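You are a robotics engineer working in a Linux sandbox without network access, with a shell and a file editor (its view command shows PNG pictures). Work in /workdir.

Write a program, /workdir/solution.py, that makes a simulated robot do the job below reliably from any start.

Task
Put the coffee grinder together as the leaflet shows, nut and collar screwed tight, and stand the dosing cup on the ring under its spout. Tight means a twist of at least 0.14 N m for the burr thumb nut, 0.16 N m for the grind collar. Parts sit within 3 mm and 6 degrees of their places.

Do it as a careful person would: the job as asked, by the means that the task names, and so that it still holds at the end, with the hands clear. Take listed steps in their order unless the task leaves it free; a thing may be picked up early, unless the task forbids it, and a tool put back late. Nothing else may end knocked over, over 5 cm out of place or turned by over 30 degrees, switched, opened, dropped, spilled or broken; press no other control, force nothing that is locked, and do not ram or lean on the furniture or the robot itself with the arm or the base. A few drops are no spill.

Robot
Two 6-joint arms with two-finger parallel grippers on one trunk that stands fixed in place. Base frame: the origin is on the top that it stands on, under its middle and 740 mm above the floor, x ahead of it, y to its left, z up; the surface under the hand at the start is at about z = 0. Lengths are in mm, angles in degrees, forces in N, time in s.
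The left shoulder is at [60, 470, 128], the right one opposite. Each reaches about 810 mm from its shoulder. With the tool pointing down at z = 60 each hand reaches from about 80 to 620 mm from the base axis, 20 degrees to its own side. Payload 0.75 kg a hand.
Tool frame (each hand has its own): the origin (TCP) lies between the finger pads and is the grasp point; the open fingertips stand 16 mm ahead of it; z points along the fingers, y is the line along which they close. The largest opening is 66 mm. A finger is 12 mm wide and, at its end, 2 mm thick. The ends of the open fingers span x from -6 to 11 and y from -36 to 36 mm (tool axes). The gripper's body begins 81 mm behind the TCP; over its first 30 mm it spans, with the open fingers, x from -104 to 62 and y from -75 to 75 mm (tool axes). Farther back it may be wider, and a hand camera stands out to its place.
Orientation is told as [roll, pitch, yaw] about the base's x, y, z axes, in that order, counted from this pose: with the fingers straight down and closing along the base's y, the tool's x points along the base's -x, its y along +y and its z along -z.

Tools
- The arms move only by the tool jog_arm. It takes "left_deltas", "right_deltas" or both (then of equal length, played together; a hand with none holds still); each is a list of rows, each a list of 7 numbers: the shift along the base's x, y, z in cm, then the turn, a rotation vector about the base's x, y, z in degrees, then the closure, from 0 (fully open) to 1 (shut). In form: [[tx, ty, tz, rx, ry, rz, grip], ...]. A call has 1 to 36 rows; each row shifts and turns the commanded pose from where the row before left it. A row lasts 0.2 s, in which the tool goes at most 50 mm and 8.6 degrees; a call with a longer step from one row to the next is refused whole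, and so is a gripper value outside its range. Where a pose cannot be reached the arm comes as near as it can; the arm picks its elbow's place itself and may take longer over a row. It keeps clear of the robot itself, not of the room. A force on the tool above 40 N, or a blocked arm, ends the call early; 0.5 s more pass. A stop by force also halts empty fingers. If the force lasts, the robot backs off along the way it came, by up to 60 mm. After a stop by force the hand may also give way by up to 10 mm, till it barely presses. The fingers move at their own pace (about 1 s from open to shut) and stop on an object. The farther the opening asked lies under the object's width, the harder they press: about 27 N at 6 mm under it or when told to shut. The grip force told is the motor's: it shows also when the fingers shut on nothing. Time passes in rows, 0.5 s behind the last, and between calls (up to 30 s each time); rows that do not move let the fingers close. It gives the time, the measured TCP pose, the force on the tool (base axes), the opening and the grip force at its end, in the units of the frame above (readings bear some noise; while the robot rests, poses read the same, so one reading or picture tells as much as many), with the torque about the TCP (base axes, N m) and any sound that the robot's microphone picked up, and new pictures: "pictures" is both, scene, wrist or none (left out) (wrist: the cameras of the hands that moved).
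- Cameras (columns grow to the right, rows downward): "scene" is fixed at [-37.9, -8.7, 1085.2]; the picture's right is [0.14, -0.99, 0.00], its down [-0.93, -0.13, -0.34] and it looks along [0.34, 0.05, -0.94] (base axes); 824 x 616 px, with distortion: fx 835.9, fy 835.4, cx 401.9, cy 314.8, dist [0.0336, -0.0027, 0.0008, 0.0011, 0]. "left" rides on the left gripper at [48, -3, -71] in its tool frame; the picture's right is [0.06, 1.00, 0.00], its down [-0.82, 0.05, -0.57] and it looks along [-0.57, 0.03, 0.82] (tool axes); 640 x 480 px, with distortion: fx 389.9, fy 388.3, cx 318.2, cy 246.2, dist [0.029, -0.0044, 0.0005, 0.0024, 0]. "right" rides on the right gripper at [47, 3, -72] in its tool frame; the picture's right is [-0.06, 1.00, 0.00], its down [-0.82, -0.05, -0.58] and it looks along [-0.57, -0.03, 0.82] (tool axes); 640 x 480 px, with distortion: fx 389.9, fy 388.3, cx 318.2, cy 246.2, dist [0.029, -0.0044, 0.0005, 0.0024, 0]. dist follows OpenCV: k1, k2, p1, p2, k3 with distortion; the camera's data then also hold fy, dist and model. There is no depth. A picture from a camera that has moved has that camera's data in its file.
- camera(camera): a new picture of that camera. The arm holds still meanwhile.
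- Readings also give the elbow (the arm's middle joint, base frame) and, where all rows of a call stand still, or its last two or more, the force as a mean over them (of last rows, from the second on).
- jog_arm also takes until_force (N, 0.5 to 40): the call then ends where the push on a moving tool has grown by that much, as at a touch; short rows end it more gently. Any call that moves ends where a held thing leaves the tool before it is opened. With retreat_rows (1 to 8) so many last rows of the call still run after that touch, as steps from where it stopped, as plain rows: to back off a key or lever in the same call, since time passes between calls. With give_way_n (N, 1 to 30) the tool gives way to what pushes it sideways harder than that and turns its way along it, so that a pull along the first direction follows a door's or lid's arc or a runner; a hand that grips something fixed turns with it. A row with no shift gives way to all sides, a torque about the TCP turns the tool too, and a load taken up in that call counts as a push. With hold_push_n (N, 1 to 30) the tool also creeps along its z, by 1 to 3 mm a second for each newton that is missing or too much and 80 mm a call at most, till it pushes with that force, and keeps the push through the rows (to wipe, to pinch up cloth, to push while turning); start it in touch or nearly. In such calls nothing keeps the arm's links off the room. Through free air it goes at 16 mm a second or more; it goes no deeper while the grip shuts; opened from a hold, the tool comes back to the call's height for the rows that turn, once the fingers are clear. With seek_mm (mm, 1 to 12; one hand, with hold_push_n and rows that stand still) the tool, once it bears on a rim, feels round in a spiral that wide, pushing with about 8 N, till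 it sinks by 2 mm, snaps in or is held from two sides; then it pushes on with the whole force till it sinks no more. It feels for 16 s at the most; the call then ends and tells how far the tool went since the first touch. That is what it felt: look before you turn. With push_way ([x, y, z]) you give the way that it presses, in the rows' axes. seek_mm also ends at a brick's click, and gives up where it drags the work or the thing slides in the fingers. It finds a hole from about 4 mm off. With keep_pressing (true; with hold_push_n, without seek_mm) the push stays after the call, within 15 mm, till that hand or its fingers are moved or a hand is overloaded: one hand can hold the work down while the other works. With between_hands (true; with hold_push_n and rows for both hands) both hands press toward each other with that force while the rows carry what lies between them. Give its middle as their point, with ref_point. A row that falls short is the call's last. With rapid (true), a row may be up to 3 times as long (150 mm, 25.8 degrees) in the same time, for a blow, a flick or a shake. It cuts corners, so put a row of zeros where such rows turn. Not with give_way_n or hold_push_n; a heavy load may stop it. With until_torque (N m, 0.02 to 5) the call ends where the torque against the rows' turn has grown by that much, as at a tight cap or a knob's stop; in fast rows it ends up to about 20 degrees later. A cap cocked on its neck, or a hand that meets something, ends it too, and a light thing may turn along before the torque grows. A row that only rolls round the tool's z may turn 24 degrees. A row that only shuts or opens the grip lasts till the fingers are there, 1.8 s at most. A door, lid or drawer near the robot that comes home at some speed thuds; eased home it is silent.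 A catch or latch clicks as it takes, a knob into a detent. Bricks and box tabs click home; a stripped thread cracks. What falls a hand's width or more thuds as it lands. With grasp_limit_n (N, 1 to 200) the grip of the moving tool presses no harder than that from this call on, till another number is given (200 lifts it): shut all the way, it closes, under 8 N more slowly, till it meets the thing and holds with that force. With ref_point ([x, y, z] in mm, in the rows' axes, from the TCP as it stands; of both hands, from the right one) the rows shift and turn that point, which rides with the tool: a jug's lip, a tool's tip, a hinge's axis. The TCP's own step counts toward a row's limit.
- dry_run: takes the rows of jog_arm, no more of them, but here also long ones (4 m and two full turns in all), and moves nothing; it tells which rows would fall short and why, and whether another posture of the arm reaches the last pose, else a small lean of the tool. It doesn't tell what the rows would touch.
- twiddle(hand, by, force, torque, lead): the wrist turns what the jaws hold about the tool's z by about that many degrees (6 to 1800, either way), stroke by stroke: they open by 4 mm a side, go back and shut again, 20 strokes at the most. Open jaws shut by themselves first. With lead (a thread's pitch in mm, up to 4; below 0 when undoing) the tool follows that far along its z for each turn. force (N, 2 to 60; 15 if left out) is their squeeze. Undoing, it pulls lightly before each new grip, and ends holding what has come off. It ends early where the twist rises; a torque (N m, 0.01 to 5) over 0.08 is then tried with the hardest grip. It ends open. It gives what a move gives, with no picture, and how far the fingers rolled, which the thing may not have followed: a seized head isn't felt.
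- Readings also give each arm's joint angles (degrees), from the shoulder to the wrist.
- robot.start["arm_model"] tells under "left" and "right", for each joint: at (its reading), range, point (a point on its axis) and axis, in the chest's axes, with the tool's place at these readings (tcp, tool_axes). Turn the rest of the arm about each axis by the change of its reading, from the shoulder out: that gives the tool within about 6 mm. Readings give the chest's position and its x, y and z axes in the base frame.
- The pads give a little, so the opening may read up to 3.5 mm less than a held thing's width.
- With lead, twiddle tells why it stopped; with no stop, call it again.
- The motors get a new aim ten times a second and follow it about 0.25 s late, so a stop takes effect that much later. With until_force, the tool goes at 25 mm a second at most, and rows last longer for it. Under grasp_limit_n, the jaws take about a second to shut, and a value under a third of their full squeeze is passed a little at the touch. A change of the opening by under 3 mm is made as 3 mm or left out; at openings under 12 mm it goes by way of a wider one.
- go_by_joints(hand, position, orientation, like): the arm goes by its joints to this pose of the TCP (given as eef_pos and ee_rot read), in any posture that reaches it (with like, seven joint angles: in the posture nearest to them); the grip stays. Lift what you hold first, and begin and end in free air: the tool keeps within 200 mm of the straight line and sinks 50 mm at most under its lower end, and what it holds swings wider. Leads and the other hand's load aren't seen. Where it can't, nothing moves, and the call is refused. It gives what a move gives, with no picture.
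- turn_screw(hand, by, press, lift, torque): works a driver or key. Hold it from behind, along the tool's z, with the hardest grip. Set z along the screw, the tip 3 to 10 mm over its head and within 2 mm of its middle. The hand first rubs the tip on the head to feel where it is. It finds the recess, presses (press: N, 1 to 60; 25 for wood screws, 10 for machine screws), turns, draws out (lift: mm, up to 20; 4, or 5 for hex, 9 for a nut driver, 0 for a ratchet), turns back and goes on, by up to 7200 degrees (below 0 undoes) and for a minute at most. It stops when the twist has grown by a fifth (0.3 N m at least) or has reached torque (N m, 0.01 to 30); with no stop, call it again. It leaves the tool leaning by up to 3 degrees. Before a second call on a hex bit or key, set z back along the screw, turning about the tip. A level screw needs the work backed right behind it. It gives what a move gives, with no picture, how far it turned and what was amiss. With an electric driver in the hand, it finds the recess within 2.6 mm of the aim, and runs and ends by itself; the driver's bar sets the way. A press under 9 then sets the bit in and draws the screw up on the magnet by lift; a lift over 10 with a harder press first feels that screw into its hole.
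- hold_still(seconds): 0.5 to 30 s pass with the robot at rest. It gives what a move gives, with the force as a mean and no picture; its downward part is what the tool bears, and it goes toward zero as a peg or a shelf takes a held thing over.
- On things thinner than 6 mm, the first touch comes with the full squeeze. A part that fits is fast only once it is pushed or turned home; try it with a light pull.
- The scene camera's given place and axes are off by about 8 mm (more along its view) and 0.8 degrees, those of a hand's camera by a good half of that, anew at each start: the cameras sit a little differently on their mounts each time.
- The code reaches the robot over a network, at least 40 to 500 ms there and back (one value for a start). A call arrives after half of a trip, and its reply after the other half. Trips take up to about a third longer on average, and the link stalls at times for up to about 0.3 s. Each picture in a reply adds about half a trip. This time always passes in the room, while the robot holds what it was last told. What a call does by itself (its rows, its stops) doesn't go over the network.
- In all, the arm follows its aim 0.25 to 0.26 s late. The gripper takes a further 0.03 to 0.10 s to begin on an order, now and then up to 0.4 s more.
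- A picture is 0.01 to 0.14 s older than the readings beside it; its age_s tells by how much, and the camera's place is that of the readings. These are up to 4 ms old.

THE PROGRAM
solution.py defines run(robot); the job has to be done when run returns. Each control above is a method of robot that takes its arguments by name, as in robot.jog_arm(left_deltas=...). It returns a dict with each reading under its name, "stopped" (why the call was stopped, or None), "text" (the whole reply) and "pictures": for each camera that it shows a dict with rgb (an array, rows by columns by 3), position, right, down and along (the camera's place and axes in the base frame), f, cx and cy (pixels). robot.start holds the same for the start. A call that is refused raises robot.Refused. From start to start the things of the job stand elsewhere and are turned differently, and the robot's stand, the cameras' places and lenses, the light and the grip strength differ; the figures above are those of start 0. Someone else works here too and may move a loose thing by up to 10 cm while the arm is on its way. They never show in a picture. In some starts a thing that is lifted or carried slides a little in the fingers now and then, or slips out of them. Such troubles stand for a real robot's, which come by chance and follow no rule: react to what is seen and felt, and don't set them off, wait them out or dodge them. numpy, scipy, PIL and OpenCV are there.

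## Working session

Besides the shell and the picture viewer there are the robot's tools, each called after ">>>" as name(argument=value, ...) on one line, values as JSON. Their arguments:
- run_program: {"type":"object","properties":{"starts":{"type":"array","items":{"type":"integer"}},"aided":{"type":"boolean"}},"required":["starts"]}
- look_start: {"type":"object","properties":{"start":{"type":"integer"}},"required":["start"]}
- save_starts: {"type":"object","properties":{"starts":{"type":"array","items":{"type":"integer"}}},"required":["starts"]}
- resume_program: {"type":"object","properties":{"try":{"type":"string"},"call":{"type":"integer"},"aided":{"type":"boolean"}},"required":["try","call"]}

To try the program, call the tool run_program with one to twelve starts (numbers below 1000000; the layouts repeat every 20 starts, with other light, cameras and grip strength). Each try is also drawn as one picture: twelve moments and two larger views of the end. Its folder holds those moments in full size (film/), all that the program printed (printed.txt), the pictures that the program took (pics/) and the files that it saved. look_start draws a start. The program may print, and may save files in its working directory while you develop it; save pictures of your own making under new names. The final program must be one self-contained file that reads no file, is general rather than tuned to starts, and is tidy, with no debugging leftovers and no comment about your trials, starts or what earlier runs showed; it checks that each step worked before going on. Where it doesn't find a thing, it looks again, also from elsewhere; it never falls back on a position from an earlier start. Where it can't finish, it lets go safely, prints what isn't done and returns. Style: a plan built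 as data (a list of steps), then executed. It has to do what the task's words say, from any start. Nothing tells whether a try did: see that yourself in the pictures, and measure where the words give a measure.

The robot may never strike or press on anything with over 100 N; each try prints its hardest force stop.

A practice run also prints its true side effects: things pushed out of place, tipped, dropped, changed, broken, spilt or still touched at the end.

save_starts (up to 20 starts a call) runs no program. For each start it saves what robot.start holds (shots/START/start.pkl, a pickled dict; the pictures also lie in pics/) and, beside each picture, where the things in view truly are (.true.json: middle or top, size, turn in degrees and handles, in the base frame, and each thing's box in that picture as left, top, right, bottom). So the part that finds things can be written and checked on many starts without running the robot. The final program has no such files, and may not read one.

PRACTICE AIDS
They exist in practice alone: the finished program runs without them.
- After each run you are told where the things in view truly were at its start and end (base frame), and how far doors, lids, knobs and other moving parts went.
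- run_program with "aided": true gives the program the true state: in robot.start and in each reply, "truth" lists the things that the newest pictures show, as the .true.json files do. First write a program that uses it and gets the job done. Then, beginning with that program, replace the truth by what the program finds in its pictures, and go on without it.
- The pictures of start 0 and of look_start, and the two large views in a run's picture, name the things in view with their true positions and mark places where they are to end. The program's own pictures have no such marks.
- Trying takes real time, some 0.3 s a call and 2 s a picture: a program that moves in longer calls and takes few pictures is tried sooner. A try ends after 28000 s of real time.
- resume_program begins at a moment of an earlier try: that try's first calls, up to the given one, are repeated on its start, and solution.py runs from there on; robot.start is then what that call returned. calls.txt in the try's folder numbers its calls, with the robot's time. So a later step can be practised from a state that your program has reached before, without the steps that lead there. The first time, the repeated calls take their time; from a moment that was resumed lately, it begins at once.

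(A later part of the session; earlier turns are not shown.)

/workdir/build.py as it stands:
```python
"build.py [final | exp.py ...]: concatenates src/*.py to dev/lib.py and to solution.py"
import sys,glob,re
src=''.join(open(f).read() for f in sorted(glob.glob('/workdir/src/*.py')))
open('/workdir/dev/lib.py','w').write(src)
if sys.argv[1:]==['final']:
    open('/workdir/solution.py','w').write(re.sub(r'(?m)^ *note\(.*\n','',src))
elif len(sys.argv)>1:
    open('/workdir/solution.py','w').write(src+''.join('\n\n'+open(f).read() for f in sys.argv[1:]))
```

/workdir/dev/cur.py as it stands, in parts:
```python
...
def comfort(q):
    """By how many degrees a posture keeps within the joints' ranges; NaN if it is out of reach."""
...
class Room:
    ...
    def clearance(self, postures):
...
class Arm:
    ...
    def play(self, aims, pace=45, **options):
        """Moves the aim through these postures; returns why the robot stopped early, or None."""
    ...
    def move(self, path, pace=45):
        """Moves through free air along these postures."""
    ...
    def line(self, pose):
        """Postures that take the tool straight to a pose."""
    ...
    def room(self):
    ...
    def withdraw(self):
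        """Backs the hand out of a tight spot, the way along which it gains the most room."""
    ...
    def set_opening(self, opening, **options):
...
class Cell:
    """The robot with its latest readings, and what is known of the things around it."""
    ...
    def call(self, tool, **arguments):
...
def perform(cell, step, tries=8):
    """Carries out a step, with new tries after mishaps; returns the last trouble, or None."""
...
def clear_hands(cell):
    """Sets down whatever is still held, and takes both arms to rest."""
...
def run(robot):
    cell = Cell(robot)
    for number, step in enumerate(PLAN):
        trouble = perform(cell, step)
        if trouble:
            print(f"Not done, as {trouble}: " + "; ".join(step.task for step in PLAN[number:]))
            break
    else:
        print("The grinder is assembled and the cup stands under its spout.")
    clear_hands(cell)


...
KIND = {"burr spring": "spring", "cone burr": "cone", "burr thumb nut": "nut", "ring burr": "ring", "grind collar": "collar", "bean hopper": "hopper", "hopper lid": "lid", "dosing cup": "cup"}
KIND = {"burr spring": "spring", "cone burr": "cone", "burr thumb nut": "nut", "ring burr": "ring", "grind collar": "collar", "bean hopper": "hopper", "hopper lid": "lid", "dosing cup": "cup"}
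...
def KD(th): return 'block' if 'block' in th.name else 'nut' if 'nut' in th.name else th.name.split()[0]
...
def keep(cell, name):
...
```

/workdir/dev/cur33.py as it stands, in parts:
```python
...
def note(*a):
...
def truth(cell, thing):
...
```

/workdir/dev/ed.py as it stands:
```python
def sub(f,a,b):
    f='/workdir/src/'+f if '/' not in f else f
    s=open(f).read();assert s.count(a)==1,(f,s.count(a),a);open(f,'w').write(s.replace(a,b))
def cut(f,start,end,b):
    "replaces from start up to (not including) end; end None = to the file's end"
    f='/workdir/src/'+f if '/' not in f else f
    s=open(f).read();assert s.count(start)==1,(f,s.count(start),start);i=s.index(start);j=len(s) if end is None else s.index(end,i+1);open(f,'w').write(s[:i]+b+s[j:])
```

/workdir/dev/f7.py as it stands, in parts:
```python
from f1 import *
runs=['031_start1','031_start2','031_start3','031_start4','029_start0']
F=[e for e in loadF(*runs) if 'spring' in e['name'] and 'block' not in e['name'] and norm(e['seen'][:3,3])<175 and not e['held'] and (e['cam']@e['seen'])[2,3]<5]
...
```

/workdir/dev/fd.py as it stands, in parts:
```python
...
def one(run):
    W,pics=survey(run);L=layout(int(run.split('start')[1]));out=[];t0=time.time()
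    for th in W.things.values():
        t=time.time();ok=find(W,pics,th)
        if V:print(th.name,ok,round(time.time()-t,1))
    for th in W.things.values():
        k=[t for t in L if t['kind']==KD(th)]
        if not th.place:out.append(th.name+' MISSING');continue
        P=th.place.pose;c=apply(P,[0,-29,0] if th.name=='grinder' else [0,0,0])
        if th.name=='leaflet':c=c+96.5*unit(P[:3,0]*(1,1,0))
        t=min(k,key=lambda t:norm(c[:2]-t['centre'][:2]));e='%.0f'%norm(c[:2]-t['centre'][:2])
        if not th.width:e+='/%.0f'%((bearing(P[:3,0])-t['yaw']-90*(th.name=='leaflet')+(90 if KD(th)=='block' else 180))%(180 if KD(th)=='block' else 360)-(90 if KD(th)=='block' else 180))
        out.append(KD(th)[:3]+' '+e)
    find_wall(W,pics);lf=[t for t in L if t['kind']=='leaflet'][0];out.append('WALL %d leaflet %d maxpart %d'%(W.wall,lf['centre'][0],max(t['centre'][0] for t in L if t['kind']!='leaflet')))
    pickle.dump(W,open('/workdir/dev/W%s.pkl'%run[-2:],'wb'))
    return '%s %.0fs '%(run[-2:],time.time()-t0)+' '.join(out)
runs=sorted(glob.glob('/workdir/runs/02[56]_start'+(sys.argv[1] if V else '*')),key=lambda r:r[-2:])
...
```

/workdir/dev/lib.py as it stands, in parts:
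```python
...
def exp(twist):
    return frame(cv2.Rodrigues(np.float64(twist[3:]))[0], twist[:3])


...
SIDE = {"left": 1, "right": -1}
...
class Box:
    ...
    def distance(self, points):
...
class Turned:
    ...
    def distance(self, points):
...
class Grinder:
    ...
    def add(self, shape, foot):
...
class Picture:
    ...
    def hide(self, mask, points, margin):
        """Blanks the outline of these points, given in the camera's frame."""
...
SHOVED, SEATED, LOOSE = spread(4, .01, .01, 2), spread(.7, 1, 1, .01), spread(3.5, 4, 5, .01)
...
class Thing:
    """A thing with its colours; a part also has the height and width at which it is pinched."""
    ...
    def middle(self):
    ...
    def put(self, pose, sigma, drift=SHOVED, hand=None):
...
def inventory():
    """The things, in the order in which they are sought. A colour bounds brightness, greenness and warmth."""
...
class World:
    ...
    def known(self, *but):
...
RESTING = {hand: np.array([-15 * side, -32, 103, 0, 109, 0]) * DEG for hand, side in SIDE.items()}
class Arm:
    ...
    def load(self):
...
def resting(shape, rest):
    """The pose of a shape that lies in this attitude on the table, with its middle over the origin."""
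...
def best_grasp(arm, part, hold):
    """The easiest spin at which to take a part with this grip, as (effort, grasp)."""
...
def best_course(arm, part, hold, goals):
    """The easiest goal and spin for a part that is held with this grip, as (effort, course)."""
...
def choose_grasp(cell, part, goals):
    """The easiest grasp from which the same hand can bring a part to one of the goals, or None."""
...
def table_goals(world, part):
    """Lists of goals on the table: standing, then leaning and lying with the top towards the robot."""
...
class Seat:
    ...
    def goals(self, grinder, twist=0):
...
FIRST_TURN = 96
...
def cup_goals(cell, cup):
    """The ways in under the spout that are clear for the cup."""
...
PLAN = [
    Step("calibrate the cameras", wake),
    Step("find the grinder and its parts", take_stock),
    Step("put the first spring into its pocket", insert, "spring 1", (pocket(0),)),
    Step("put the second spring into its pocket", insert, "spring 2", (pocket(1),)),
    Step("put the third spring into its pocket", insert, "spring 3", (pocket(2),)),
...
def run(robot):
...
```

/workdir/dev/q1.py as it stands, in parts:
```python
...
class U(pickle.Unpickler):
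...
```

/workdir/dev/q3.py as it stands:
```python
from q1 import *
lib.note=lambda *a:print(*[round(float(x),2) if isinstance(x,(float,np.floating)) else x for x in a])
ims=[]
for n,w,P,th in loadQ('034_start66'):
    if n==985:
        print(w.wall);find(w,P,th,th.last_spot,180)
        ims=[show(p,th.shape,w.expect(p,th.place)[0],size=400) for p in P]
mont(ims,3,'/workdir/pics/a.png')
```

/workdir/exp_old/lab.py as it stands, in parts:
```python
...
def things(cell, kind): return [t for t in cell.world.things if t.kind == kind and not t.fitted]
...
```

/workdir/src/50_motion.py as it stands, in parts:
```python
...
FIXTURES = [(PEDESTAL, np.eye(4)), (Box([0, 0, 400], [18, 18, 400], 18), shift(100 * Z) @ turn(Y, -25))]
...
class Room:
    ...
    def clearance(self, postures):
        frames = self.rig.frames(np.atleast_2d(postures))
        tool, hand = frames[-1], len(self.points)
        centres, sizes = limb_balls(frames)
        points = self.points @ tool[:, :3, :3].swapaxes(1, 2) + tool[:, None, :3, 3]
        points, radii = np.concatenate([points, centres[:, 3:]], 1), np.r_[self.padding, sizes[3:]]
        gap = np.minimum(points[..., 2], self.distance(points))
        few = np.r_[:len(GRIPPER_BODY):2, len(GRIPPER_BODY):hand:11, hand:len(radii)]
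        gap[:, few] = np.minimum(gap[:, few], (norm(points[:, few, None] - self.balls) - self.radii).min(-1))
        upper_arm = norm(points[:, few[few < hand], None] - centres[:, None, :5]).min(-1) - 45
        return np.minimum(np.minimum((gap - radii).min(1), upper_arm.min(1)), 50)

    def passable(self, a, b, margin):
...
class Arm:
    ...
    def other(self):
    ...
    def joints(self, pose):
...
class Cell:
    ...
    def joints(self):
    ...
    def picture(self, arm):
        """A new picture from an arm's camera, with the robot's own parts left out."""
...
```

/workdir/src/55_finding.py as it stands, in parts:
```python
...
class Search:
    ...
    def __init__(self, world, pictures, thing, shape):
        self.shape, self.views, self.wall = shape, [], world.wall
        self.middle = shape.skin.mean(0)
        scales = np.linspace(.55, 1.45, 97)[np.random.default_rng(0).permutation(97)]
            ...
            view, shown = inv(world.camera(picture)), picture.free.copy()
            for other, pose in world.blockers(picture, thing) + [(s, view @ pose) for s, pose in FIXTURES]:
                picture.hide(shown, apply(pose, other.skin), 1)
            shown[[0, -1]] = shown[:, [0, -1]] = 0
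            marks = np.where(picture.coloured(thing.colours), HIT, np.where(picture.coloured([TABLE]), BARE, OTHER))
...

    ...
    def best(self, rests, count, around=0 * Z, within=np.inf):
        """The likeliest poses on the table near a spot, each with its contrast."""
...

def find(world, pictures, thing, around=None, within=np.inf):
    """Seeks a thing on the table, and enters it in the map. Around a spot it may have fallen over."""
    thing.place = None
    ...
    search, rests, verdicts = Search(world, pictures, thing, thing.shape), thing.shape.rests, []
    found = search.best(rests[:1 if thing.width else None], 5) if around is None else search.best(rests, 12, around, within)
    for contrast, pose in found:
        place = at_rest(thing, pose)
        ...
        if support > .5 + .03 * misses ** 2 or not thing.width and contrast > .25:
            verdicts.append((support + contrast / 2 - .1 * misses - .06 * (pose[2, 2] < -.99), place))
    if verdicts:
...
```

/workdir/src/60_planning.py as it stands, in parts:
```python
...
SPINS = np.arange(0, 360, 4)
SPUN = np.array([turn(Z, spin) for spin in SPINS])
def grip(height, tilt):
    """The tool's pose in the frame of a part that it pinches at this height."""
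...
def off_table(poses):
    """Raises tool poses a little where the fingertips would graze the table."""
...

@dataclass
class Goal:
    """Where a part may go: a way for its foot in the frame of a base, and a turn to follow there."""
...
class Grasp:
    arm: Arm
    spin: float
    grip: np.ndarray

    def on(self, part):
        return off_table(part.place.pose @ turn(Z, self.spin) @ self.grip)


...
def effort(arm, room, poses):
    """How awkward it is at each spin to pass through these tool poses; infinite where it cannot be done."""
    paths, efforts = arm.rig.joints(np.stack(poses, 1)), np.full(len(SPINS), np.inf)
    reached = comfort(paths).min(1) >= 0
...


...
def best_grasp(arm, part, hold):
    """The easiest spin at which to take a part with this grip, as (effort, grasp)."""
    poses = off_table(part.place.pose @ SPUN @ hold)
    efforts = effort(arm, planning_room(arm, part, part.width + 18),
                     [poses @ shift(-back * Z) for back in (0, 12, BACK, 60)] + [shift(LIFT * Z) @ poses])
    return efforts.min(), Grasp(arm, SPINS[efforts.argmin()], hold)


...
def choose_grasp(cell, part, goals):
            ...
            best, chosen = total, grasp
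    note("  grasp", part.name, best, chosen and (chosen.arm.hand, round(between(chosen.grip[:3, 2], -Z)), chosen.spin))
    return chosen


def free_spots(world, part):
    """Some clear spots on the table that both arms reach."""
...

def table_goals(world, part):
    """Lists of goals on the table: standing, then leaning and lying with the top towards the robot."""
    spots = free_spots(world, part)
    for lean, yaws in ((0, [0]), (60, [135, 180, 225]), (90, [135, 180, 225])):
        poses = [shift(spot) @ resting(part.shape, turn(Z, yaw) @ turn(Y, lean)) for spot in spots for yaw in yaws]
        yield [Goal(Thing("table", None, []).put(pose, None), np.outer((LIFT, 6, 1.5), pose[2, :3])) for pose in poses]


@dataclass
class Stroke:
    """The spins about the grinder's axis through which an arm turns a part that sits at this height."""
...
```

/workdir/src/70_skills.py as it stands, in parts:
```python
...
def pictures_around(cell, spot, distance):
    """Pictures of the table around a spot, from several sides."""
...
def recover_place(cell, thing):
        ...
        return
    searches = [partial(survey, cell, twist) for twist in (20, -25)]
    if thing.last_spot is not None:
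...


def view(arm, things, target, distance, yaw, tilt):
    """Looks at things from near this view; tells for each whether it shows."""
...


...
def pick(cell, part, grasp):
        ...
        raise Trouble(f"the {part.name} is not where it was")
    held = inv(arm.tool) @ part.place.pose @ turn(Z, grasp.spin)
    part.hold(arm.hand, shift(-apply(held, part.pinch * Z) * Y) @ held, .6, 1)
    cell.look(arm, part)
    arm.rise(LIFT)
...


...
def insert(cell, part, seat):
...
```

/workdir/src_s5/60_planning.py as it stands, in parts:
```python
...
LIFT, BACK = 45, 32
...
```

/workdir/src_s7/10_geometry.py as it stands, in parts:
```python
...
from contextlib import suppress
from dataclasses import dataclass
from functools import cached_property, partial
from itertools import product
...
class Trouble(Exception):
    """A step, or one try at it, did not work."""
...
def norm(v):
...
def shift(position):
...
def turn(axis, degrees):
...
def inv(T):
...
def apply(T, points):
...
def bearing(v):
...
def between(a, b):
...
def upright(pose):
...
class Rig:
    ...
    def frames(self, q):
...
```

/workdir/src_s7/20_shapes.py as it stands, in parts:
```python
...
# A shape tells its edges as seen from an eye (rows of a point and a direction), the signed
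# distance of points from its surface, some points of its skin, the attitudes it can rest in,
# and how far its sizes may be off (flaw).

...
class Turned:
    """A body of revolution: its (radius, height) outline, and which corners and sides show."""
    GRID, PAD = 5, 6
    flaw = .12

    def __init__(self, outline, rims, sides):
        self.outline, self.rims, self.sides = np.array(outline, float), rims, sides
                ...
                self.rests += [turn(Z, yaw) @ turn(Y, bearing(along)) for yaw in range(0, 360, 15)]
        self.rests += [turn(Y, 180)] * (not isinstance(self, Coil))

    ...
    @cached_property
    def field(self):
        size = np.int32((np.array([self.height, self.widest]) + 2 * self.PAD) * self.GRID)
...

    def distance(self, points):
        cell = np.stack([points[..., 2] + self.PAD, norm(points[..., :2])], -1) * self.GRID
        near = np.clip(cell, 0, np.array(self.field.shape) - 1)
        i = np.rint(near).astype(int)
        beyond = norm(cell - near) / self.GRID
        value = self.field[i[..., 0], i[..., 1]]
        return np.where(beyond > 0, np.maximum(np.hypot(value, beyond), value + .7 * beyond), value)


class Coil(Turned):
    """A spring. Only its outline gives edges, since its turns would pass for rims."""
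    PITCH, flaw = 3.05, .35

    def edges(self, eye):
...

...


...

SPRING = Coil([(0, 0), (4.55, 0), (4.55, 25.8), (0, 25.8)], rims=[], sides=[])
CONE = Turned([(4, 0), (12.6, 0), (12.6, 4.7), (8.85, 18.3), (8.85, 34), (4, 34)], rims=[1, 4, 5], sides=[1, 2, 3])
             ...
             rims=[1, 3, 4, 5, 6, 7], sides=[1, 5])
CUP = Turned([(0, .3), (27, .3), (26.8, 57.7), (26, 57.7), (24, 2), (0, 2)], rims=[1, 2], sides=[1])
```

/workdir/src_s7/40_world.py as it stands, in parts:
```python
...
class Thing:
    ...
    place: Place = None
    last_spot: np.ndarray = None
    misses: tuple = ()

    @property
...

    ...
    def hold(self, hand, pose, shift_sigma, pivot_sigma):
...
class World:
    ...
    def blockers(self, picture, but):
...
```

View /workdir/pics/a.png

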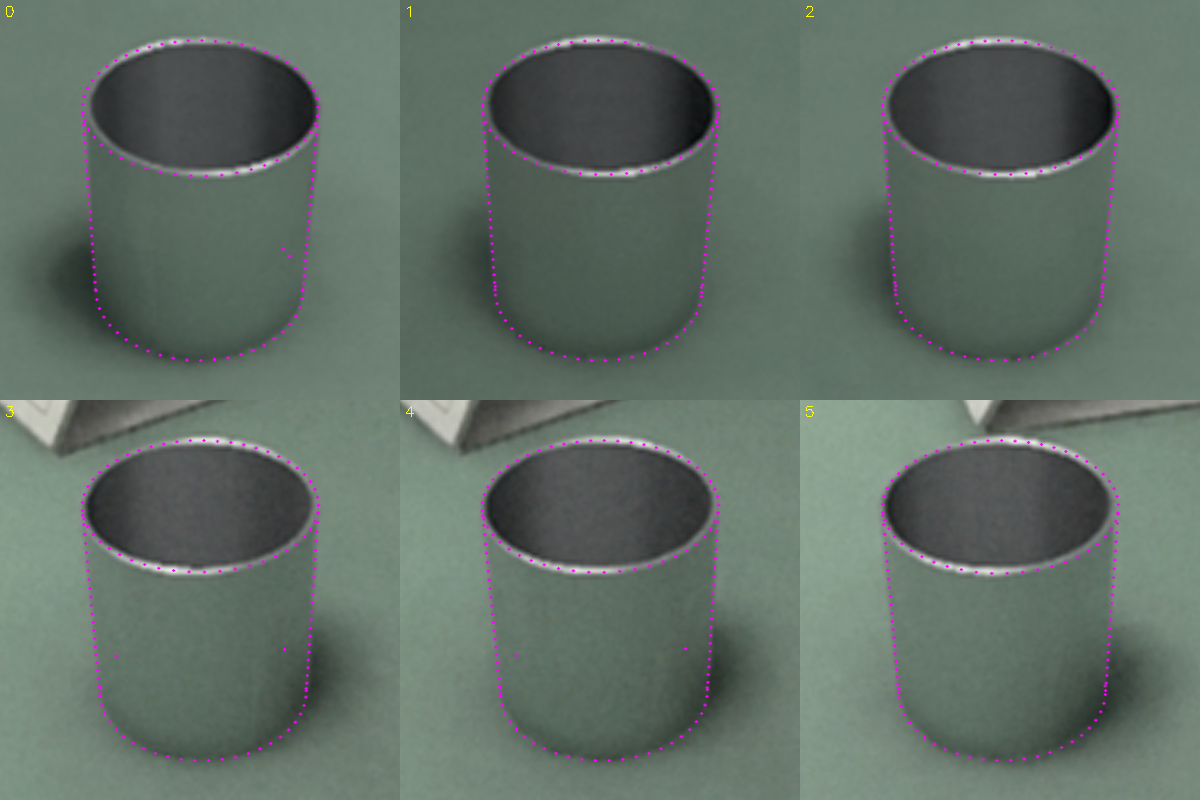

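```bash
cd /workdir; cat > /tmp/e3.py <<'E'
import sys;sys.path.insert(0,'/workdir/dev')
from ed import *
# shapes
sub('20_shapes.py' if False else '10_geometry.py',"the attitudes it can rest in,\n# and how far its sizes may be off (flaw).","the attitudes it can rest in,\n# and how far its sizes may be off (flaw).") if False else None
sub('20_shapes.py','''    GRID, PAD = 5, 6
    flaw = .12

    def __init__(self, outline, rims, sides):''','''    GRID, PAD = 5, 6
    flaw, ends = .12, [np.eye(4)]

    def __init__(self, outline, rims, sides, overturns=True):''')
sub('20_shapes.py',"[turn(Y, 180)] * (not isinstance(self, Coil))","[turn(Y, 180)] * overturns")
sub('20_shapes.py','''    """A spring. Only its outline gives edges, since its turns would pass for rims."""
    PITCH, flaw = 3.05, .35
''','''    """A spring, alike at both ends. Only its outline gives edges, since its turns would pass for rims."""
    PITCH, flaw = 3.05, .35

    def __init__(self, radius, height):
        super().__init__([(0, 0), (radius, 0), (radius, height), (0, height)], [], [], overturns=False)
        self.rests, self.ends = self.rests[:13], [np.eye(4), shift(height * Z) @ turn(Y, 180)]
''')
sub('20_shapes.py',"Coil([(0, 0), (4.55, 0), (4.55, 25.8), (0, 25.8)], rims=[], sides=[])","Coil(4.55, 25.8)")
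sub('20_shapes.py',"(24, 2), (0, 2)], rims=[1, 2], sides=[1])","(24, 2), (0, 2)], rims=[1, 2], sides=[1],\n             overturns=False)")
# search
sub('55_finding.py','''            for other, pose in world.blockers(picture, thing) + [(s, view @ pose) for s, pose in FIXTURES]:
                picture.hide(shown, apply(pose, other.skin), 1)
''','''            for skin in (apply(pose, other.skin) for other, pose in self.solids):
                picture.hide(shown, apply(view, np.vstack([skin, skin * (1, 1, 0)])), 1)
''')
sub('55_finding.py','''    found = search.best(rests[:1 if thing.width else None], 5) if around is None else search.best(rests, 12, around, within)
''','''    found = search.best(rests[:1] if thing.width else rests, 5, around, within)
    if thing.width and np.isfinite(within):
        found += search.best(rests[1:], 8, around, within)
''')
sub('55_finding.py','''def find(world, pictures, thing, around=None, within=np.inf):
    """Seeks a thing on the table, and enters it in the map. Around a spot it may have fallen over."""''','''def find(world, pictures, thing, around=0 * Z, within=np.inf):
    """Seeks a thing on the table and enters it in the map; within a range of a spot, also if it has fallen over."""''')
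sub('55_finding.py',"- .1 * misses - .06 * (pose[2, 2] < -.99), place))","- .1 * misses + .03 * pose[2, 2], place))")
cut('70_skills.py','    searches = [partial(survey','def view(','''    last = thing.last_spot
    searches = [(partial(pictures_around, cell, last, 330), 180)] * bool(last.any())
    searches += [(partial(survey, cell, twist), 1000) for twist in (20, -25)]
    for search, within in searches:
        pictures = search()
        for _ in range(3):
            if not find(cell.world, pictures, thing, last, within):
                break
            spot = thing.middle
            if find(cell.world, pictures_around(cell, spot, 190 + thing.shape.radius), thing, spot, 40):
                note("  FOUND", thing.name, thing.middle, thing.place.pose[:3, 2], truth(cell, thing))
                return
            thing.misses += (spot,)
    raise Trouble(f"the {thing.name} is nowhere to be seen")


''')
sub('40_world.py','''    last_spot: np.ndarray = None
    misses: tuple = ()
''','''    last_spot: np.ndarray = field(default_factory=lambda: np.zeros(3))
    misses: tuple = ()
''')
sub('10_geometry.py','from dataclasses import dataclass\n','from dataclasses import dataclass, field\n')
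sub('20_shapes.py','def field(self)','def distances(self)')
sub('20_shapes.py','np.array(self.field.shape)','np.array(self.distances.shape)')
sub('20_shapes.py','self.field[i','self.distances[i')
# grasps
sub('60_planning.py','''    arm: Arm
    spin: float
    grip: np.ndarray

    def on(self, part):
        return off_table(part.place.pose @ turn(Z, self.spin) @ self.grip)
''','''    """An arm and its grip, which counts from a stance: the part's frame, spun or taken from its other end."""
    arm: Arm
    stance: np.ndarray
    grip: np.ndarray

    def on(self, part):
        return off_table(part.place.pose @ self.stance @ self.grip)

    def held(self, part):
        """The part's pose in the tool frame once the pads have centred it and squared it up."""
        pose = inv(self.arm.tool) @ part.place.pose @ self.stance
        pinch = apply(pose, part.pinch * Z) * (1, 0, 1)
        return shift(pinch) @ turn(Y, bearing(pose[[2, 0], 2])) @ shift(-part.pinch * Z)
''')
sub('60_planning.py','''    paths, efforts = arm.rig.joints(np.stack(poses, 1)), np.full(len(SPINS), np.inf)''','''    paths, efforts = arm.rig.joints(np.stack(poses, 1)), np.full(len(poses[0]), np.inf)''')
sub('60_planning.py','''    """The easiest spin at which to take a part with this grip, as (effort, grasp)."""
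    poses = off_table(part.place.pose @ SPUN @ hold)
''','''    """The easiest stance at which to take a part with this grip, as (effort, grasp)."""
    stances = np.concatenate([end @ SPUN for end in part.shape.ends[:1 if upright(part.place.pose) else None]])
    poses = off_table(part.place.pose @ stances @ hold)
''')
sub('60_planning.py','Grasp(arm, SPINS[efforts.argmin()], hold)','Grasp(arm, stances[efforts.argmin()], hold)')
sub('60_planning.py',"round(between(chosen.grip[:3, 2], -Z)), chosen.spin))","round(bearing(-chosen.grip[[2, 0], 2] * (1, -1))), chosen.on(part)[:3, 2]))")
sub('70_skills.py','''    held = inv(arm.tool) @ part.place.pose @ turn(Z, grasp.spin)
    part.hold(arm.hand, shift(-apply(held, part.pinch * Z) * Y) @ held, .6, 1)
''','''    part.hold(arm.hand, grasp.held(part), .6, 1)
''')
# keep the wrist off the first joint's axis
sub('50_motion.py','''        return np.minimum(np.minimum((gap - radii).min(1), upper_arm.min(1)), 50)
''','''        off_axis = norm(frames[3][:, :2, 3] - self.rig.shoulder[:2]) - 40
        return np.min([(gap - radii).min(1), upper_arm.min(1), off_axis], axis=0).clip(max=50)
''')
E
python3 /tmp/e3.py; python3 build.py; export OMP_NUM_THREADS=1; python3 dev/q3.py; sed -i 's/np.inf)$/1000)/' dev/q2.py; python3 dev/q2.py 033_start48 034_start66; cat dev/pl.py
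```

```text
775
     cup 0.24 [546.19  -3.71   0.  ] [0. 0. 1.] 0.72 0 [0.7  0.76 0.75 0.76 0.74]
     cup 0.17 [572.78  66.16   0.  ] [0. 0. 1.] 0.24 0 [0.28 0.36 0.41 0.05 0.02]
     cup 0.11 [573.06 -56.04   0.  ] [0. 0. 1.] 0.15 0 [0.09 0.19 0.18 0.15 0.16]
     cup 0.23 [527.85  22.78  26.69] [ 0.95 -0.3  -0.  ] 0.4 0 [0.37 0.39 0.38 0.45 0.46]
     cup 0.22 [585.74   4.61  26.69] [-0.9   0.44 -0.  ] 0.3 0 [0.29 0.43 0.41 0.2  0.21]
     cup 0.21 [580.06   1.77  26.69] [-0.55 -0.83 -0.  ] 0.32 0 [0.23 0.39 0.41 0.32 0.29]
     cup 0.2 [568.04  31.73  26.69] [ 0.36  0.93 -0.  ] 0.28 0 [0.36 0.43 0.41 0.04 0.07]
     cup 0.19 [563.22 -59.13  26.69] [ 0.66  0.75 -0.  ] 0.18 0 [0.16 0.14 0.12 0.32 0.2 ]
     cup 0.19 [687.7  110.71  26.69] [-0.2  -0.98 -0.  ] 0.19 0 [0.17 0.23 0.22]
     cup 0.16 [574.15  97.47  26.69] [-0.13 -0.99 -0.  ] 0.24 0 [0.31 0.4  0.41 0.04 0.04]
     cup 0.14 [556.93 -49.39  26.69] [ 0.97 -0.26 -0.  ] 0.14 0 [0.12 0.16 0.14 0.16 0.17]
033_start48 123 18 spring 1 [-5.45 -0.88 -0.04] tilt 90 90 yaw 83 -9.0 2.4
033_start48 136 6 spring 1 [-8.62 -1.48 -0.  ] tilt 90 90 yaw 83 -9.0 1.2
033_start48 150 6 spring 1 [-6.26 -1.69 -0.21] tilt 90 90 yaw 83 -9.0 0.9
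033_start48 164 6 spring 1 [-6.97 -1.44 -0.18] tilt 90 90 yaw 81 -9.0 1.3
033_start48 203 18 spring 1 [-5.5  -1.31 -0.06] tilt 90 90 yaw 82 -9.0 2.4
033_start48 237 16 spring 1 [-5.4  -1.05 -0.04] tilt 90 90 yaw 87 -9.0 2.1
033_start48 250 6 spring 1 [-7.73 -1.39 -0.11] tilt 90 90 yaw 82 -9.0 1.2
034_start66 629 6 collar [-0.72 -0.13 -0.21] tilt 0 0 yaw -91 175.0 2.2
034_start66 635 3 collar [-1.21  0.36 -0.09] tilt 0 0 yaw 79 175.0 1.2
034_start66 985 6 cup [-0.48  0.75 -0.09] tilt 0 0 yaw 6 143.0 2.2
034_start66 1024 18 cup [-0.47  0.91 -0.11] tilt 0 0 yaw 19 143.0 2.6
034_start66 1054 14 cup [-0.49  0.91 -0.24] tilt 0 0 yaw 158 143.0 2.3
"offline planner feasibility on the 20 mapped worlds"
from t0 import *
import lib
lib.note=lambda *a:None
class FakeArm(Arm):
    q=property(lambda s:RESTING[s.hand]);opening=66
def fake(W):
    c=Cell.__new__(Cell);c.world=W;c.arms={h:FakeArm(h,c) for h in SIDE};return c
def one(i):
    W=pickle.load(open('/workdir/dev/W%d.pkl'%i,'rb'));c=fake(W);[setattr(t,'pinch',u.pinch) for t,u in zip(W.things.values(),inventory())];G=W.grinder;out=[];t0=time.time()
    for st in PLAN[2:]:
        p=W.things[st.part]
        if st.skill is tighten:
            th=st.details[0];h=th.start.foot[2]
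            try:s=best_stroke(c,p,(th.end,h));out.append('[%s%d:%d]'%(s.arm.hand[0],s.tilt,s.spins[0]-s.spins[-1]))
            except Trouble:out.append('[NO STROKE]')
            G.shape.add(p.shape,th.end*Z);p.place=None;continue
        goal=cup_goal(c,p) if st.skill is stand_cup else st.details[0].goal(G) if st.skill is insert else st.details[0].start.goal(G,FIRST_TURN)
        txt=KD(p)[:3]+' '
        for k in range(3):
            g=choose_grasp(c,p,goal)
            if g:
                txt+='%s%d(%.0f,%.0f)'%(g.arm.hand[0],round(np.arcsin(g.grip[2,0])/-DEG),best_grasp(g.arm,p,g.grip)[0],best_course(g.arm,p,g.grip,goal)[0]);break
            fs=free_spots(c.arms['left'],p);g=choose_grasp(c,p,fs)
            if not g:txt+='NO PICK';break
            co=best_course(g.arm,p,g.grip,fs)[1];p.put(shift(co.way[-1]),p.place.sigma);txt+=g.arm.hand[0]+'>'
        else:txt+='FAIL'
        out.append(txt)
        if st.skill is insert:G.shape.add(p.shape,st.details[0].foot);p.place=None
    return '%d %.0fs '%(i,time.time()-t0)+' '.join(out)
from lay import KD
if __name__=='__main__':
    from multiprocessing import Pool
    for l in Pool(2).imap(one,[int(a) for a in sys.argv[1:]] or range(20,40)):print(l,flush=True)
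```

```bash
cd /workdir; cat > dev/pl2.py <<'E'
"offline planner test with fallen parts: pl2.py [part words]"
from q1 import *
class FakeArm(Arm):
    q=property(lambda s:RESTING[s.hand]);opening=66;at=None
    tool=property(lambda s:s.at)
def world(run):
    c=U(open(glob.glob('/workdir/runs/%s/s2.pkl'%run)[0],'rb')).load();W=c.world
    for t,fresh in zip(W.things.values(),inventory()):
        t.shape=t.place.shape=fresh.shape;t.pinch=fresh.pinch
    c.arms={h:FakeArm(h,c) for h in SIDE};return c
RUNS=['029_start0']+['031_start%d'%i for i in(1,2,3,4)]+['032_start%d'%i for i in(45,50,54,55)]+['034_start%d'%i for i in(66,67,68,69,71,72,73,76,77,78,79)]
def goals_of(c,st,p):
    G=c.world.grinder
    return cup_goals(c,p) if st.skill is stand_cup else st.details[0].goals(G) if st.skill is insert else st.details[0].start.goals(G,FIRST_TURN)
def sim(c,p,goals):
    txt=''
    for k in range(4):
        g=next(filter(None,(choose_grasp(c,p,some) for some in (goals,*table_goals(c.world,p)))),None)
        if g is None:return txt+'NOPICK'
        a=g.arm;a.at=g.on(p);txt+='%s%d'%(a.hand[0],round(bearing(-g.grip[[2,0],2]*(1,-1))));p.hold(a.hand,g.held(p),.6,1)
        e,co=best_course(a,p,inv(p.place.pose),goals)
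        if np.isfinite(e):return txt
        co=next((co for e,co in (best_course(a,p,inv(p.place.pose),gs) for gs in table_goals(c.world,p)) if np.isfinite(e)),None)
        if co is None:return txt+'NOSPOT'
        pose=co.base.place.pose;txt+='>%d>'%round(between(pose[:3,2],Z))
        if not upright(pose):
            R=min(p.shape.rests[1:],key=lambda r:abs(r[2,2]-pose[2,2]));R=turn(Z,bearing(pose[:3,2])-bearing(R[:3,2]))@R
            pose=shift(apply(pose,p.shape.centre)*(1,1,0))@resting(p.shape,R)
        p.put(pose,SEATED)
    return txt+'LOOP'
def one(run):
    c=world(run);W=c.world;G=W.grinder;out=[];t0=time.time();dice=np.random.default_rng(int(run.split('t')[-1]))
    for st in PLAN[2:]:
        p=W.things[st.part];home=p.place.pose;goals=goals_of(c,st,p)
        if any(w in p.name for w in sys.argv[1:]):
            kinds={round(between(r[:3,2],Z)):r for r in p.shape.rests}
            for lean,r in kinds.items():
                if lean or 'up' in sys.argv[1:]:
                    p.put(shift(home[:3,3]*(1,1,0))@resting(p.shape,turn(Z,dice.uniform(0,360))@r) if lean else home,SEATED);out.append('%s@%d:%s'%(p.name[:3],lean,sim(c,p,goals)))
        if st.skill is not stand_cup:G.shape.add(p.shape,st.details[0].foot if st.skill is insert else st.details[0].end*Z)
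        p.place=None
    return '%s %.0fs '%(run[-2:],time.time()-t0)+' '.join(out)
if __name__=='__main__':
    from multiprocessing import Pool
    for l in Pool(2).imap(one,RUNS[:int(os.environ.get('N',20))]):print(l,flush=True)
E
export OMP_NUM_THREADS=1; python3 -c "
import sys;sys.path.insert(0,'dev')
from lib import *
for t in inventory()[2:]:
    if t.width:print(t.name,sorted({round(between(r[:3,2],Z)) for r in t.shape.rests}))"; timeout 570 python3 dev/pl2.py spring
```

```text
ring burr [0, 57, 90, 180]
collar [0, 90, 115, 180]
lid [0, 141, 180]
hopper [0, 56, 90, 180]
cup [0, 90]
thumb nut [0, 90, 180]
cone burr [0, 97, 180]
spring 1 [0, 90]
spring 2 [0, 90]
spring 3 [0, 90]
t0 8s spr@90:l44 spr@90:l52 spr@90:NOPICK
t1 4s spr@90:l62 spr@90:l44 spr@90:l44
t2 4s spr@90:l44 spr@90:l52 spr@90:r44
t3 5s spr@90:l44 spr@90:l44 spr@90:l62
t4 5s spr@90:l44 spr@90:l44 spr@90:l44
45 7s spr@90:l-90>60>r44 spr@90:l90 spr@90:l52
50 5s spr@90:NOPICK spr@90:r44 spr@90:l44
54 3s spr@90:l52 spr@90:l75 spr@90:l44
55 3s spr@90:l52 spr@90:l44 spr@90:l52
66 3s spr@90:l44 spr@90:l62 spr@90:l52
67 4s spr@90:l44 spr@90:l44 spr@90:r75
68 5s spr@90:l44 spr@90:l90 spr@90:l52
69 4s spr@90:l44 spr@90:l44 spr@90:l62
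71 5s spr@90:l75 spr@90:r62 spr@90:l52
72 4s spr@90:l44 spr@90:l44 spr@90:l62
73 3s spr@90:l52 spr@90:l44 spr@90:l44
76 7s spr@90:NOPICK spr@90:r52 spr@90:l52
77 4s spr@90:l44 spr@90:l44 spr@90:l62
78 4s spr@90:l75 spr@90:l52 spr@90:l62
79 7s spr@90:NOPICK spr@90:l75 spr@90:l52
```

```bash
cd /workdir; cat > dev/pl3.py <<'E'
from pl2 import *
for run,k in (('029_start0',3),('032_start50',1),('034_start76',1),('034_start79',1)):
    c=world(run);W=c.world;dice=np.random.default_rng(int(run.split('t')[-1]))
    for i in range(1,k+1):
        p=W.things['spring %d'%i];yaw=dice.uniform(0,360);r=p.shape.rests[-1]
        p.put(shift(p.place.pose[:3,3]*(1,1,0))@resting(p.shape,turn(Z,yaw)@r),SEATED)
        if i<k:p.place=None
    print(run,p.middle,p.place.pose[:3,2],[(t.name,round(float(t.shape.distance(apply(inv(t.place.pose),p.middle[None]))[0]))) for t in W.known(p) if t.shape.distance(apply(inv(t.place.pose),p.middle[None]))[0]<90],[norm(p.middle-r.shoulder).round() for r in W.rigs.values()])
    for a in c.arms.values():print(a.hand,[(t,round(best_grasp(a,p,grip(22,t))[0],1)) for t in FALLEN_TILTS])
E
export OMP_NUM_THREADS=1; python3 dev/pl3.py | sed 's/np.float64//g'; timeout 500 python3 dev/pl2.py cone nut
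```

```text
029_start0 [380.09  87.9    4.99] [-1.  0.  0.] [('grinder', 63), ('leaflet', 55), ('spring block', 62)] [(513.0), (655.0)]
left [(18, (inf)), (28, (inf)), (36, (inf)), (44, (inf)), (52, (inf)), (62, (inf)), (75, (inf)), (90, (inf)), (118, (inf)), (128, (inf)), (-28, (inf)), (-44, (inf)), (-52, (inf)), (-62, (inf)), (-90, (inf)), (-128, (inf))]
right [(18, (inf)), (28, (inf)), (36, (inf)), (44, (inf)), (52, (inf)), (62, (inf)), (75, (inf)), (90, (inf)), (118, (inf)), (128, (inf)), (-28, (inf)), (-44, (inf)), (-52, (inf)), (-62, (inf)), (-90, (inf)), (-128, (inf))]
032_start50 [544.29  59.56   4.99] [0.03 1.   0.  ] [('grinder', 72)] [(647.0), (728.0)]
left [(18, (inf)), (28, (inf)), (36, (inf)), (44, (inf)), (52, (inf)), (62, (inf)), (75, (inf)), (90, (inf)), (118, (inf)), (128, (inf)), (-28, (inf)), (-44, (inf)), (-52, (inf)), (-62, (inf)), (-90, (inf)), (-128, (inf))]
right [(18, (inf)), (28, (inf)), (36, (inf)), (44, (inf)), (52, (inf)), (62, (inf)), (75, (inf)), (90, (inf)), (118, (inf)), (128, (inf)), (-28, (inf)), (-44, (inf)), (-52, (inf)), (-62, (inf)), (-90, (inf)), (-128, (inf))]
034_start76 [380.42 196.23   4.99] [-0.09  1.    0.  ] [('grinder', 79), ('leaflet', 79), ('spring block', 11)] [(439.0), (749.0)]
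left [(18, (inf)), (28, (inf)), (36, (inf)), (44, (inf)), (52, (inf)), (62, (inf)), (75, (inf)), (90, (inf)), (118, (inf)), (128, (inf)), (-28, (inf)), (-44, (inf)), (-52, (inf)), (-62, (inf)), (-90, (inf)), (-128, (inf))]
right [(18, (inf)), (28, (inf)), (36, (inf)), (44, (inf)), (52, (inf)), (62, (inf)), (75, (inf)), (90, (inf)), (118, (inf)), (128, (inf)), (-28, (inf)), (-44, (inf)), (-52, (inf)), (-62, (inf)), (-90, (inf)), (-128, (inf))]
034_start79 [416.39  90.79   4.99] [-0.72  0.69  0.  ] [('grinder', 36), ('spring 2', 31)] [(535.0), (676.0)]
left [(18, (inf)), (28, (inf)), (36, (inf)), (44, (inf)), (52, (inf)), (62, (inf)), (75, (inf)), (90, (inf)), (118, (inf)), (128, (inf)), (-28, (inf)), (-44, (inf)), (-52, (inf)), (-62, (inf)), (-90, (inf)), (-128, (inf))]
right [(18, (inf)), (28, (inf)), (36, (inf)), (44, (inf)), (52, (inf)), (62, (inf)), (75, (inf)), (90, (inf)), (118, (inf)), (128, (inf)), (-28, (inf)), (-44, (inf)), (-52, (inf)), (-62, (inf)), (-90, (inf)), (-128, (inf))]
t0 14s con@97:l90>60>r52 con@180:l-128>90>l52 thu@90:l52 thu@180:l-128>90>l44
t1 19s con@97:r90>60>l62 con@180:l-128>90>l52 thu@90:l90>60>r52 thu@180:l-128>90>l44
t2 28s con@97:l52 con@180:l-128>90>r-90>60>r75 thu@90:l52>0>r18 thu@180:l-128>90>r90>60>r62>60>r90>60>LOOP
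t3 24s con@97:l62 con@180:l-128>90>l118>60>l118>60>l118>60>LOOP thu@90:l90>60>r-62 thu@180:l-128>90>r-62
t4 7s con@97:r75 con@180:r-128>90>r52 thu@90:l44 thu@180:NOPICK
45 9s con@97:l-90>60>l52 con@180:l-128>90>l52 thu@90:l44 thu@180:l-128>90>l44
50 10s con@97:l62 con@180:l-128>90>l52 thu@90:l52 thu@180:l-128>90>l44
54 11s con@97:l75 con@180:l-128>90>l52 thu@90:l44>0>r18 thu@180:l-128>90>l44>0>r18
55 9s con@97:l52 con@180:l-128>90>l52 thu@90:l52 thu@180:l-128>90>l52
66 8s con@97:l62 con@180:l-128>90>l52 thu@90:l52 thu@180:l-128>90>l44
67 12s con@97:l90>60>r52 con@180:l-128>90>r52 thu@90:l52 thu@180:l-128>90>l-62
68 16s con@97:NOPICK con@180:r-128>90>l75 thu@90:r-44>0>l18 thu@180:l-128>90>l62
69 29s con@97:l62 con@180:l-128>90>l75 thu@90:l90>60>l75>60>l75>60>l75>60>LOOP thu@180:l-128>90>l44
71 6s con@97:l52 con@180:l-128>90>r62 thu@90:l44 thu@180:l-128>90>r44
72 10s con@97:NOPICK con@180:l-128>90>r62 thu@90:l44 thu@180:NOPICK
73 8s con@97:l75 con@180:l-128>90>l52 thu@90:NOPICK thu@180:l-128>90>l44
76 16s con@97:r52 con@180:r-128>90>r75 thu@90:r-62>60>r52 thu@180:r-128>90>r-44>0>l18
77 7s con@97:l62 con@180:l-128>90>l52 thu@90:l44 thu@180:l-128>90>l44
78 10s con@97:l90>60>r52 con@180:l-128>90>l52 thu@90:l44 thu@180:l-128>90>l44
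79 11s con@97:l62 con@180:l-128>90>r118>60>r62 thu@90:l90>60>r44 thu@180:NOPICK
```

```bash
cd /workdir; cat > /tmp/e4.py <<'E'
import sys;sys.path.insert(0,'/workdir/dev')
from ed import *
cut('60_planning.py','def table_goals','@dataclass\nclass Stroke','''def table_goals(world, part):
    """Lists of goals on the table: standing, then leaning and lying with the top towards a shoulder."""
    spots = free_spots(world, part)
    for lean in (0, 60, 90):
        poses = [shift(spot) @ resting(part.shape, turn(Z, bearing(rig.shoulder - spot)) @ turn(Y, lean))
                 for spot in spots for rig in list(world.rigs.values())[:2 if lean else 1]]
        yield [Goal(Thing("table", None, []).put(pose, None), np.outer((LIFT, 6, 1.5), pose[2, :3])) for pose in poses]


''')
E
python3 /tmp/e4.py; python3 build.py; export OMP_NUM_THREADS=1; timeout 500 python3 dev/pl2.py cone nut | grep LOOP;  N=8 timeout 500 python3 dev/pl2.py ring\ b coll hopper lid cup | sed 's/spr[^ ]* //g'
```

```text
t0 24s con@97:l90>60>r75 con@180:l-128>90>l75 thu@90:l52 thu@180:r-128>90>r75>60>l-90>60>l-90>60>LOOP
t1 42s con@97:l90>60>r75 con@180:l-128>90>l75 thu@90:l90>60>r75>60>r90>60>l75>60>LOOP thu@180:l-128>90>l75>60>l75>60>l75>60>LOOP
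t2 22s con@97:l52 con@180:l-128>90>r75 thu@90:l52>0>r18 thu@180:l-128>90>l75>60>l75>60>l75>60>LOOP
45 20s con@97:l-90>60>l75 con@180:l-128>90>l75 thu@90:l44 thu@180:l-128>90>l75>60>r75>60>r75>60>LOOP
69 19s con@97:l62 con@180:l-128>90>l-90>60>l-90>60>l-90>60>LOOP thu@90:l75>60>l52 thu@180:l-128>90>l52
73 16s con@97:l75 con@180:l-128>90>l75 thu@90:NOPICK thu@180:l-128>90>l75>60>l90>60>l90>60>LOOP
77 15s con@97:l62 con@180:l-128>90>l75 thu@90:l44 thu@180:r-128>90>l90>60>l90>60>l90>60>LOOP
79 33s con@97:l62 con@180:l-128>90>r75 thu@90:l90>60>r75>60>r75>60>r75>60>LOOP thu@180:l-128>90>r75>60>r75>60>r75>60>LOOP
t0 36s rin@57:l28 rin@90:l44 rin@180:NOPICK col@115:r62>0>l28 col@180:r-128>90>r52 col@90:r52 hop@56:r28 hop@90:r52 hop@180:r-128>90>r75 lid@141:r118>60>l118>60>l118>60>l118>60>LOOP lid@180:r-128>90>l118>60>l118>60>l118>60>LOOP cup@90:r62
t1 48s rin@57:l18 rin@90:l44 rin@180:NOPICK col@115:r75>0>l18 col@180:r-128>90>r52 col@90:r-52>0>l18 hop@56:r28 hop@90:r44 hop@180:r-128>90>r62 lid@141:r118>60>l118>60>l118>60>l118>60>LOOP lid@180:l-128>90>l118>60>l118>60>l118>60>LOOP cup@90:r44
t2 43s rin@57:l18 rin@90:l44 rin@180:NOPICK col@115:r62>0>r18 col@180:r-128>90>r44 col@90:r44 hop@56:r52 hop@90:r44 hop@180:r-128>90>r75 lid@141:r118>60>r118>60>r118>60>r118>60>LOOP lid@180:r-128>90>r118>60>r118>60>r118>60>LOOP cup@90:r75
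t3 33s rin@57:l28 rin@90:l44 rin@180:NOPICK col@115:r-62 col@180:l-128>90>l52 col@90:l44 hop@56:r18 hop@90:r52 hop@180:r-128>90>l44 lid@141:r118>60>l-90>60>l118>60>l118>60>LOOP lid@180:r-128>90>l-90>60>l118>60>l118>60>LOOP cup@90:r52
t4 43s rin@57:l18 rin@90:l-90 rin@180:NOPICK col@115:r90>60>r90>60>r90>60>r90>60>LOOP col@180:r-128>90>r44 col@90:r52 hop@56:r18 hop@90:r44 hop@180:r-128>90>r52 lid@141:r118>60>r118>60>r118>60>r118>60>LOOP lid@180:r-128>90>r118>60>r118>60>r118>60>LOOP cup@90:l-62
45 42s rin@57:l18 rin@90:l52 rin@180:NOPICK col@115:r75>0>l18 col@180:l-128>90>l52 col@90:r62>0>l18 hop@56:r28 hop@90:r52 hop@180:r-128>90>r75 lid@141:r118>60>r118>60>r118>60>r118>60>LOOP lid@180:r-128>90>r118>60>r118>60>r118>60>LOOP cup@90:r44
50 31s rin@57:l18 rin@90:l44 rin@180:NOPICK col@115:r75>0>l18 col@180:r-128>90>l52 col@90:r44 hop@56:r36 hop@90:r44 hop@180:l-128>90>l52 lid@141:r128>60>r118>60>l118>60>r118>60>LOOP lid@180:r-128>90>r118>60>l118>60>r118>60>LOOP cup@90:r44
54 33s rin@57:l52 rin@90:l52 rin@180:NOPICK col@115:r62>0>r28 col@180:l-128>90>l44>0>r28 col@90:l-52>0>r28 hop@56:r28 hop@90:r75 hop@180:r-128>90>r52 lid@141:r118>60>l118>60>l118>60>l118>60>LOOP lid@180:r-128>90>r118>60>l118>60>l118>60>LOOP cup@90:r62>0>l52
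```

```bash
cd /workdir; cat > /tmp/e4.py <<'E'
import sys;sys.path.insert(0,'/workdir/dev')
from ed import *
cut('60_planning.py','def table_goals','@dataclass\nclass Stroke','''def table_goals(world, part):
    """Lists of goals on the table: standing, then leaning and lying with the top towards the robot."""
    spots = free_spots(world, part)
    for lean, yaws in ((0, [0]), (60, [135, 180, 225]), (90, [135, 180, 225])):
        poses = [shift(spot) @ resting(part.shape, turn(Z, yaw) @ turn(Y, lean)) for spot in spots for yaw in yaws]
        yield [Goal(Thing("table", None, []).put(pose, None), np.outer((LIFT, 6, 1.5), pose[2, :3])) for pose in poses]


''')
E
python3 /tmp/e4.py; cat > exp/topple.py <<'E'
# test harness: each part is let go once, tipped over, just after its first lift
DROPPED=set();_pick=pick
def pick(cell,part,grasp):
    _pick(cell,part,grasp);arm=grasp.arm
    if part.name in DROPPED:return
    DROPPED.add(part.name);dice=np.random.default_rng(int(abs(arm.q[0])*1e4));room=arm.room();low=apply(arm.tool@part.place.pose,part.shape.centre)
    for ang in [*dice.permutation([-65,65]),*dice.permutation([-50,50]),*dice.permutation([-35,35]),0]:
        pose=shift(-15*Z)@shift(low)@turn(arm.tool[:3,1],ang)@shift(-low)@arm.tool
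        try:path=arm.line(pose)
        except Trouble:continue
        if comfort(np.array(path)).min()>0 and room.clearance(path).min()>6:break
    arm.move(path,20);arm.set_opening(part.width+8);arm.play([arm.aim]*6);arm.withdraw();arm.set_opening(part.width-6)
    cell.call('camera',camera='scene');T=[(t['centre'],t['tilt']) for t in cell.reply.get('truth') or [] if KIND.get(t['name'])==KD(part) and norm(np.array(t['centre'][:2])-low[:2])<150]
    note('DROP',part.name,ang,low,T);keep(cell,'d'+part.name.replace(' ',''))
    raise Trouble('dropped')
def go(rec):
    cell=Cell(rec)
    for number,step in enumerate(PLAN):
        trouble=perform(cell,step)
        if trouble:
            print("Not done",step.task,trouble)
            if step.part and 'spring' in step.part:clear_hands(cell);continue
            break
    else:print("done")
    clear_hands(cell)
E
./mk.sh topple; cp dev/cur.py dev/cur35.py
```

```text
(no output)
```

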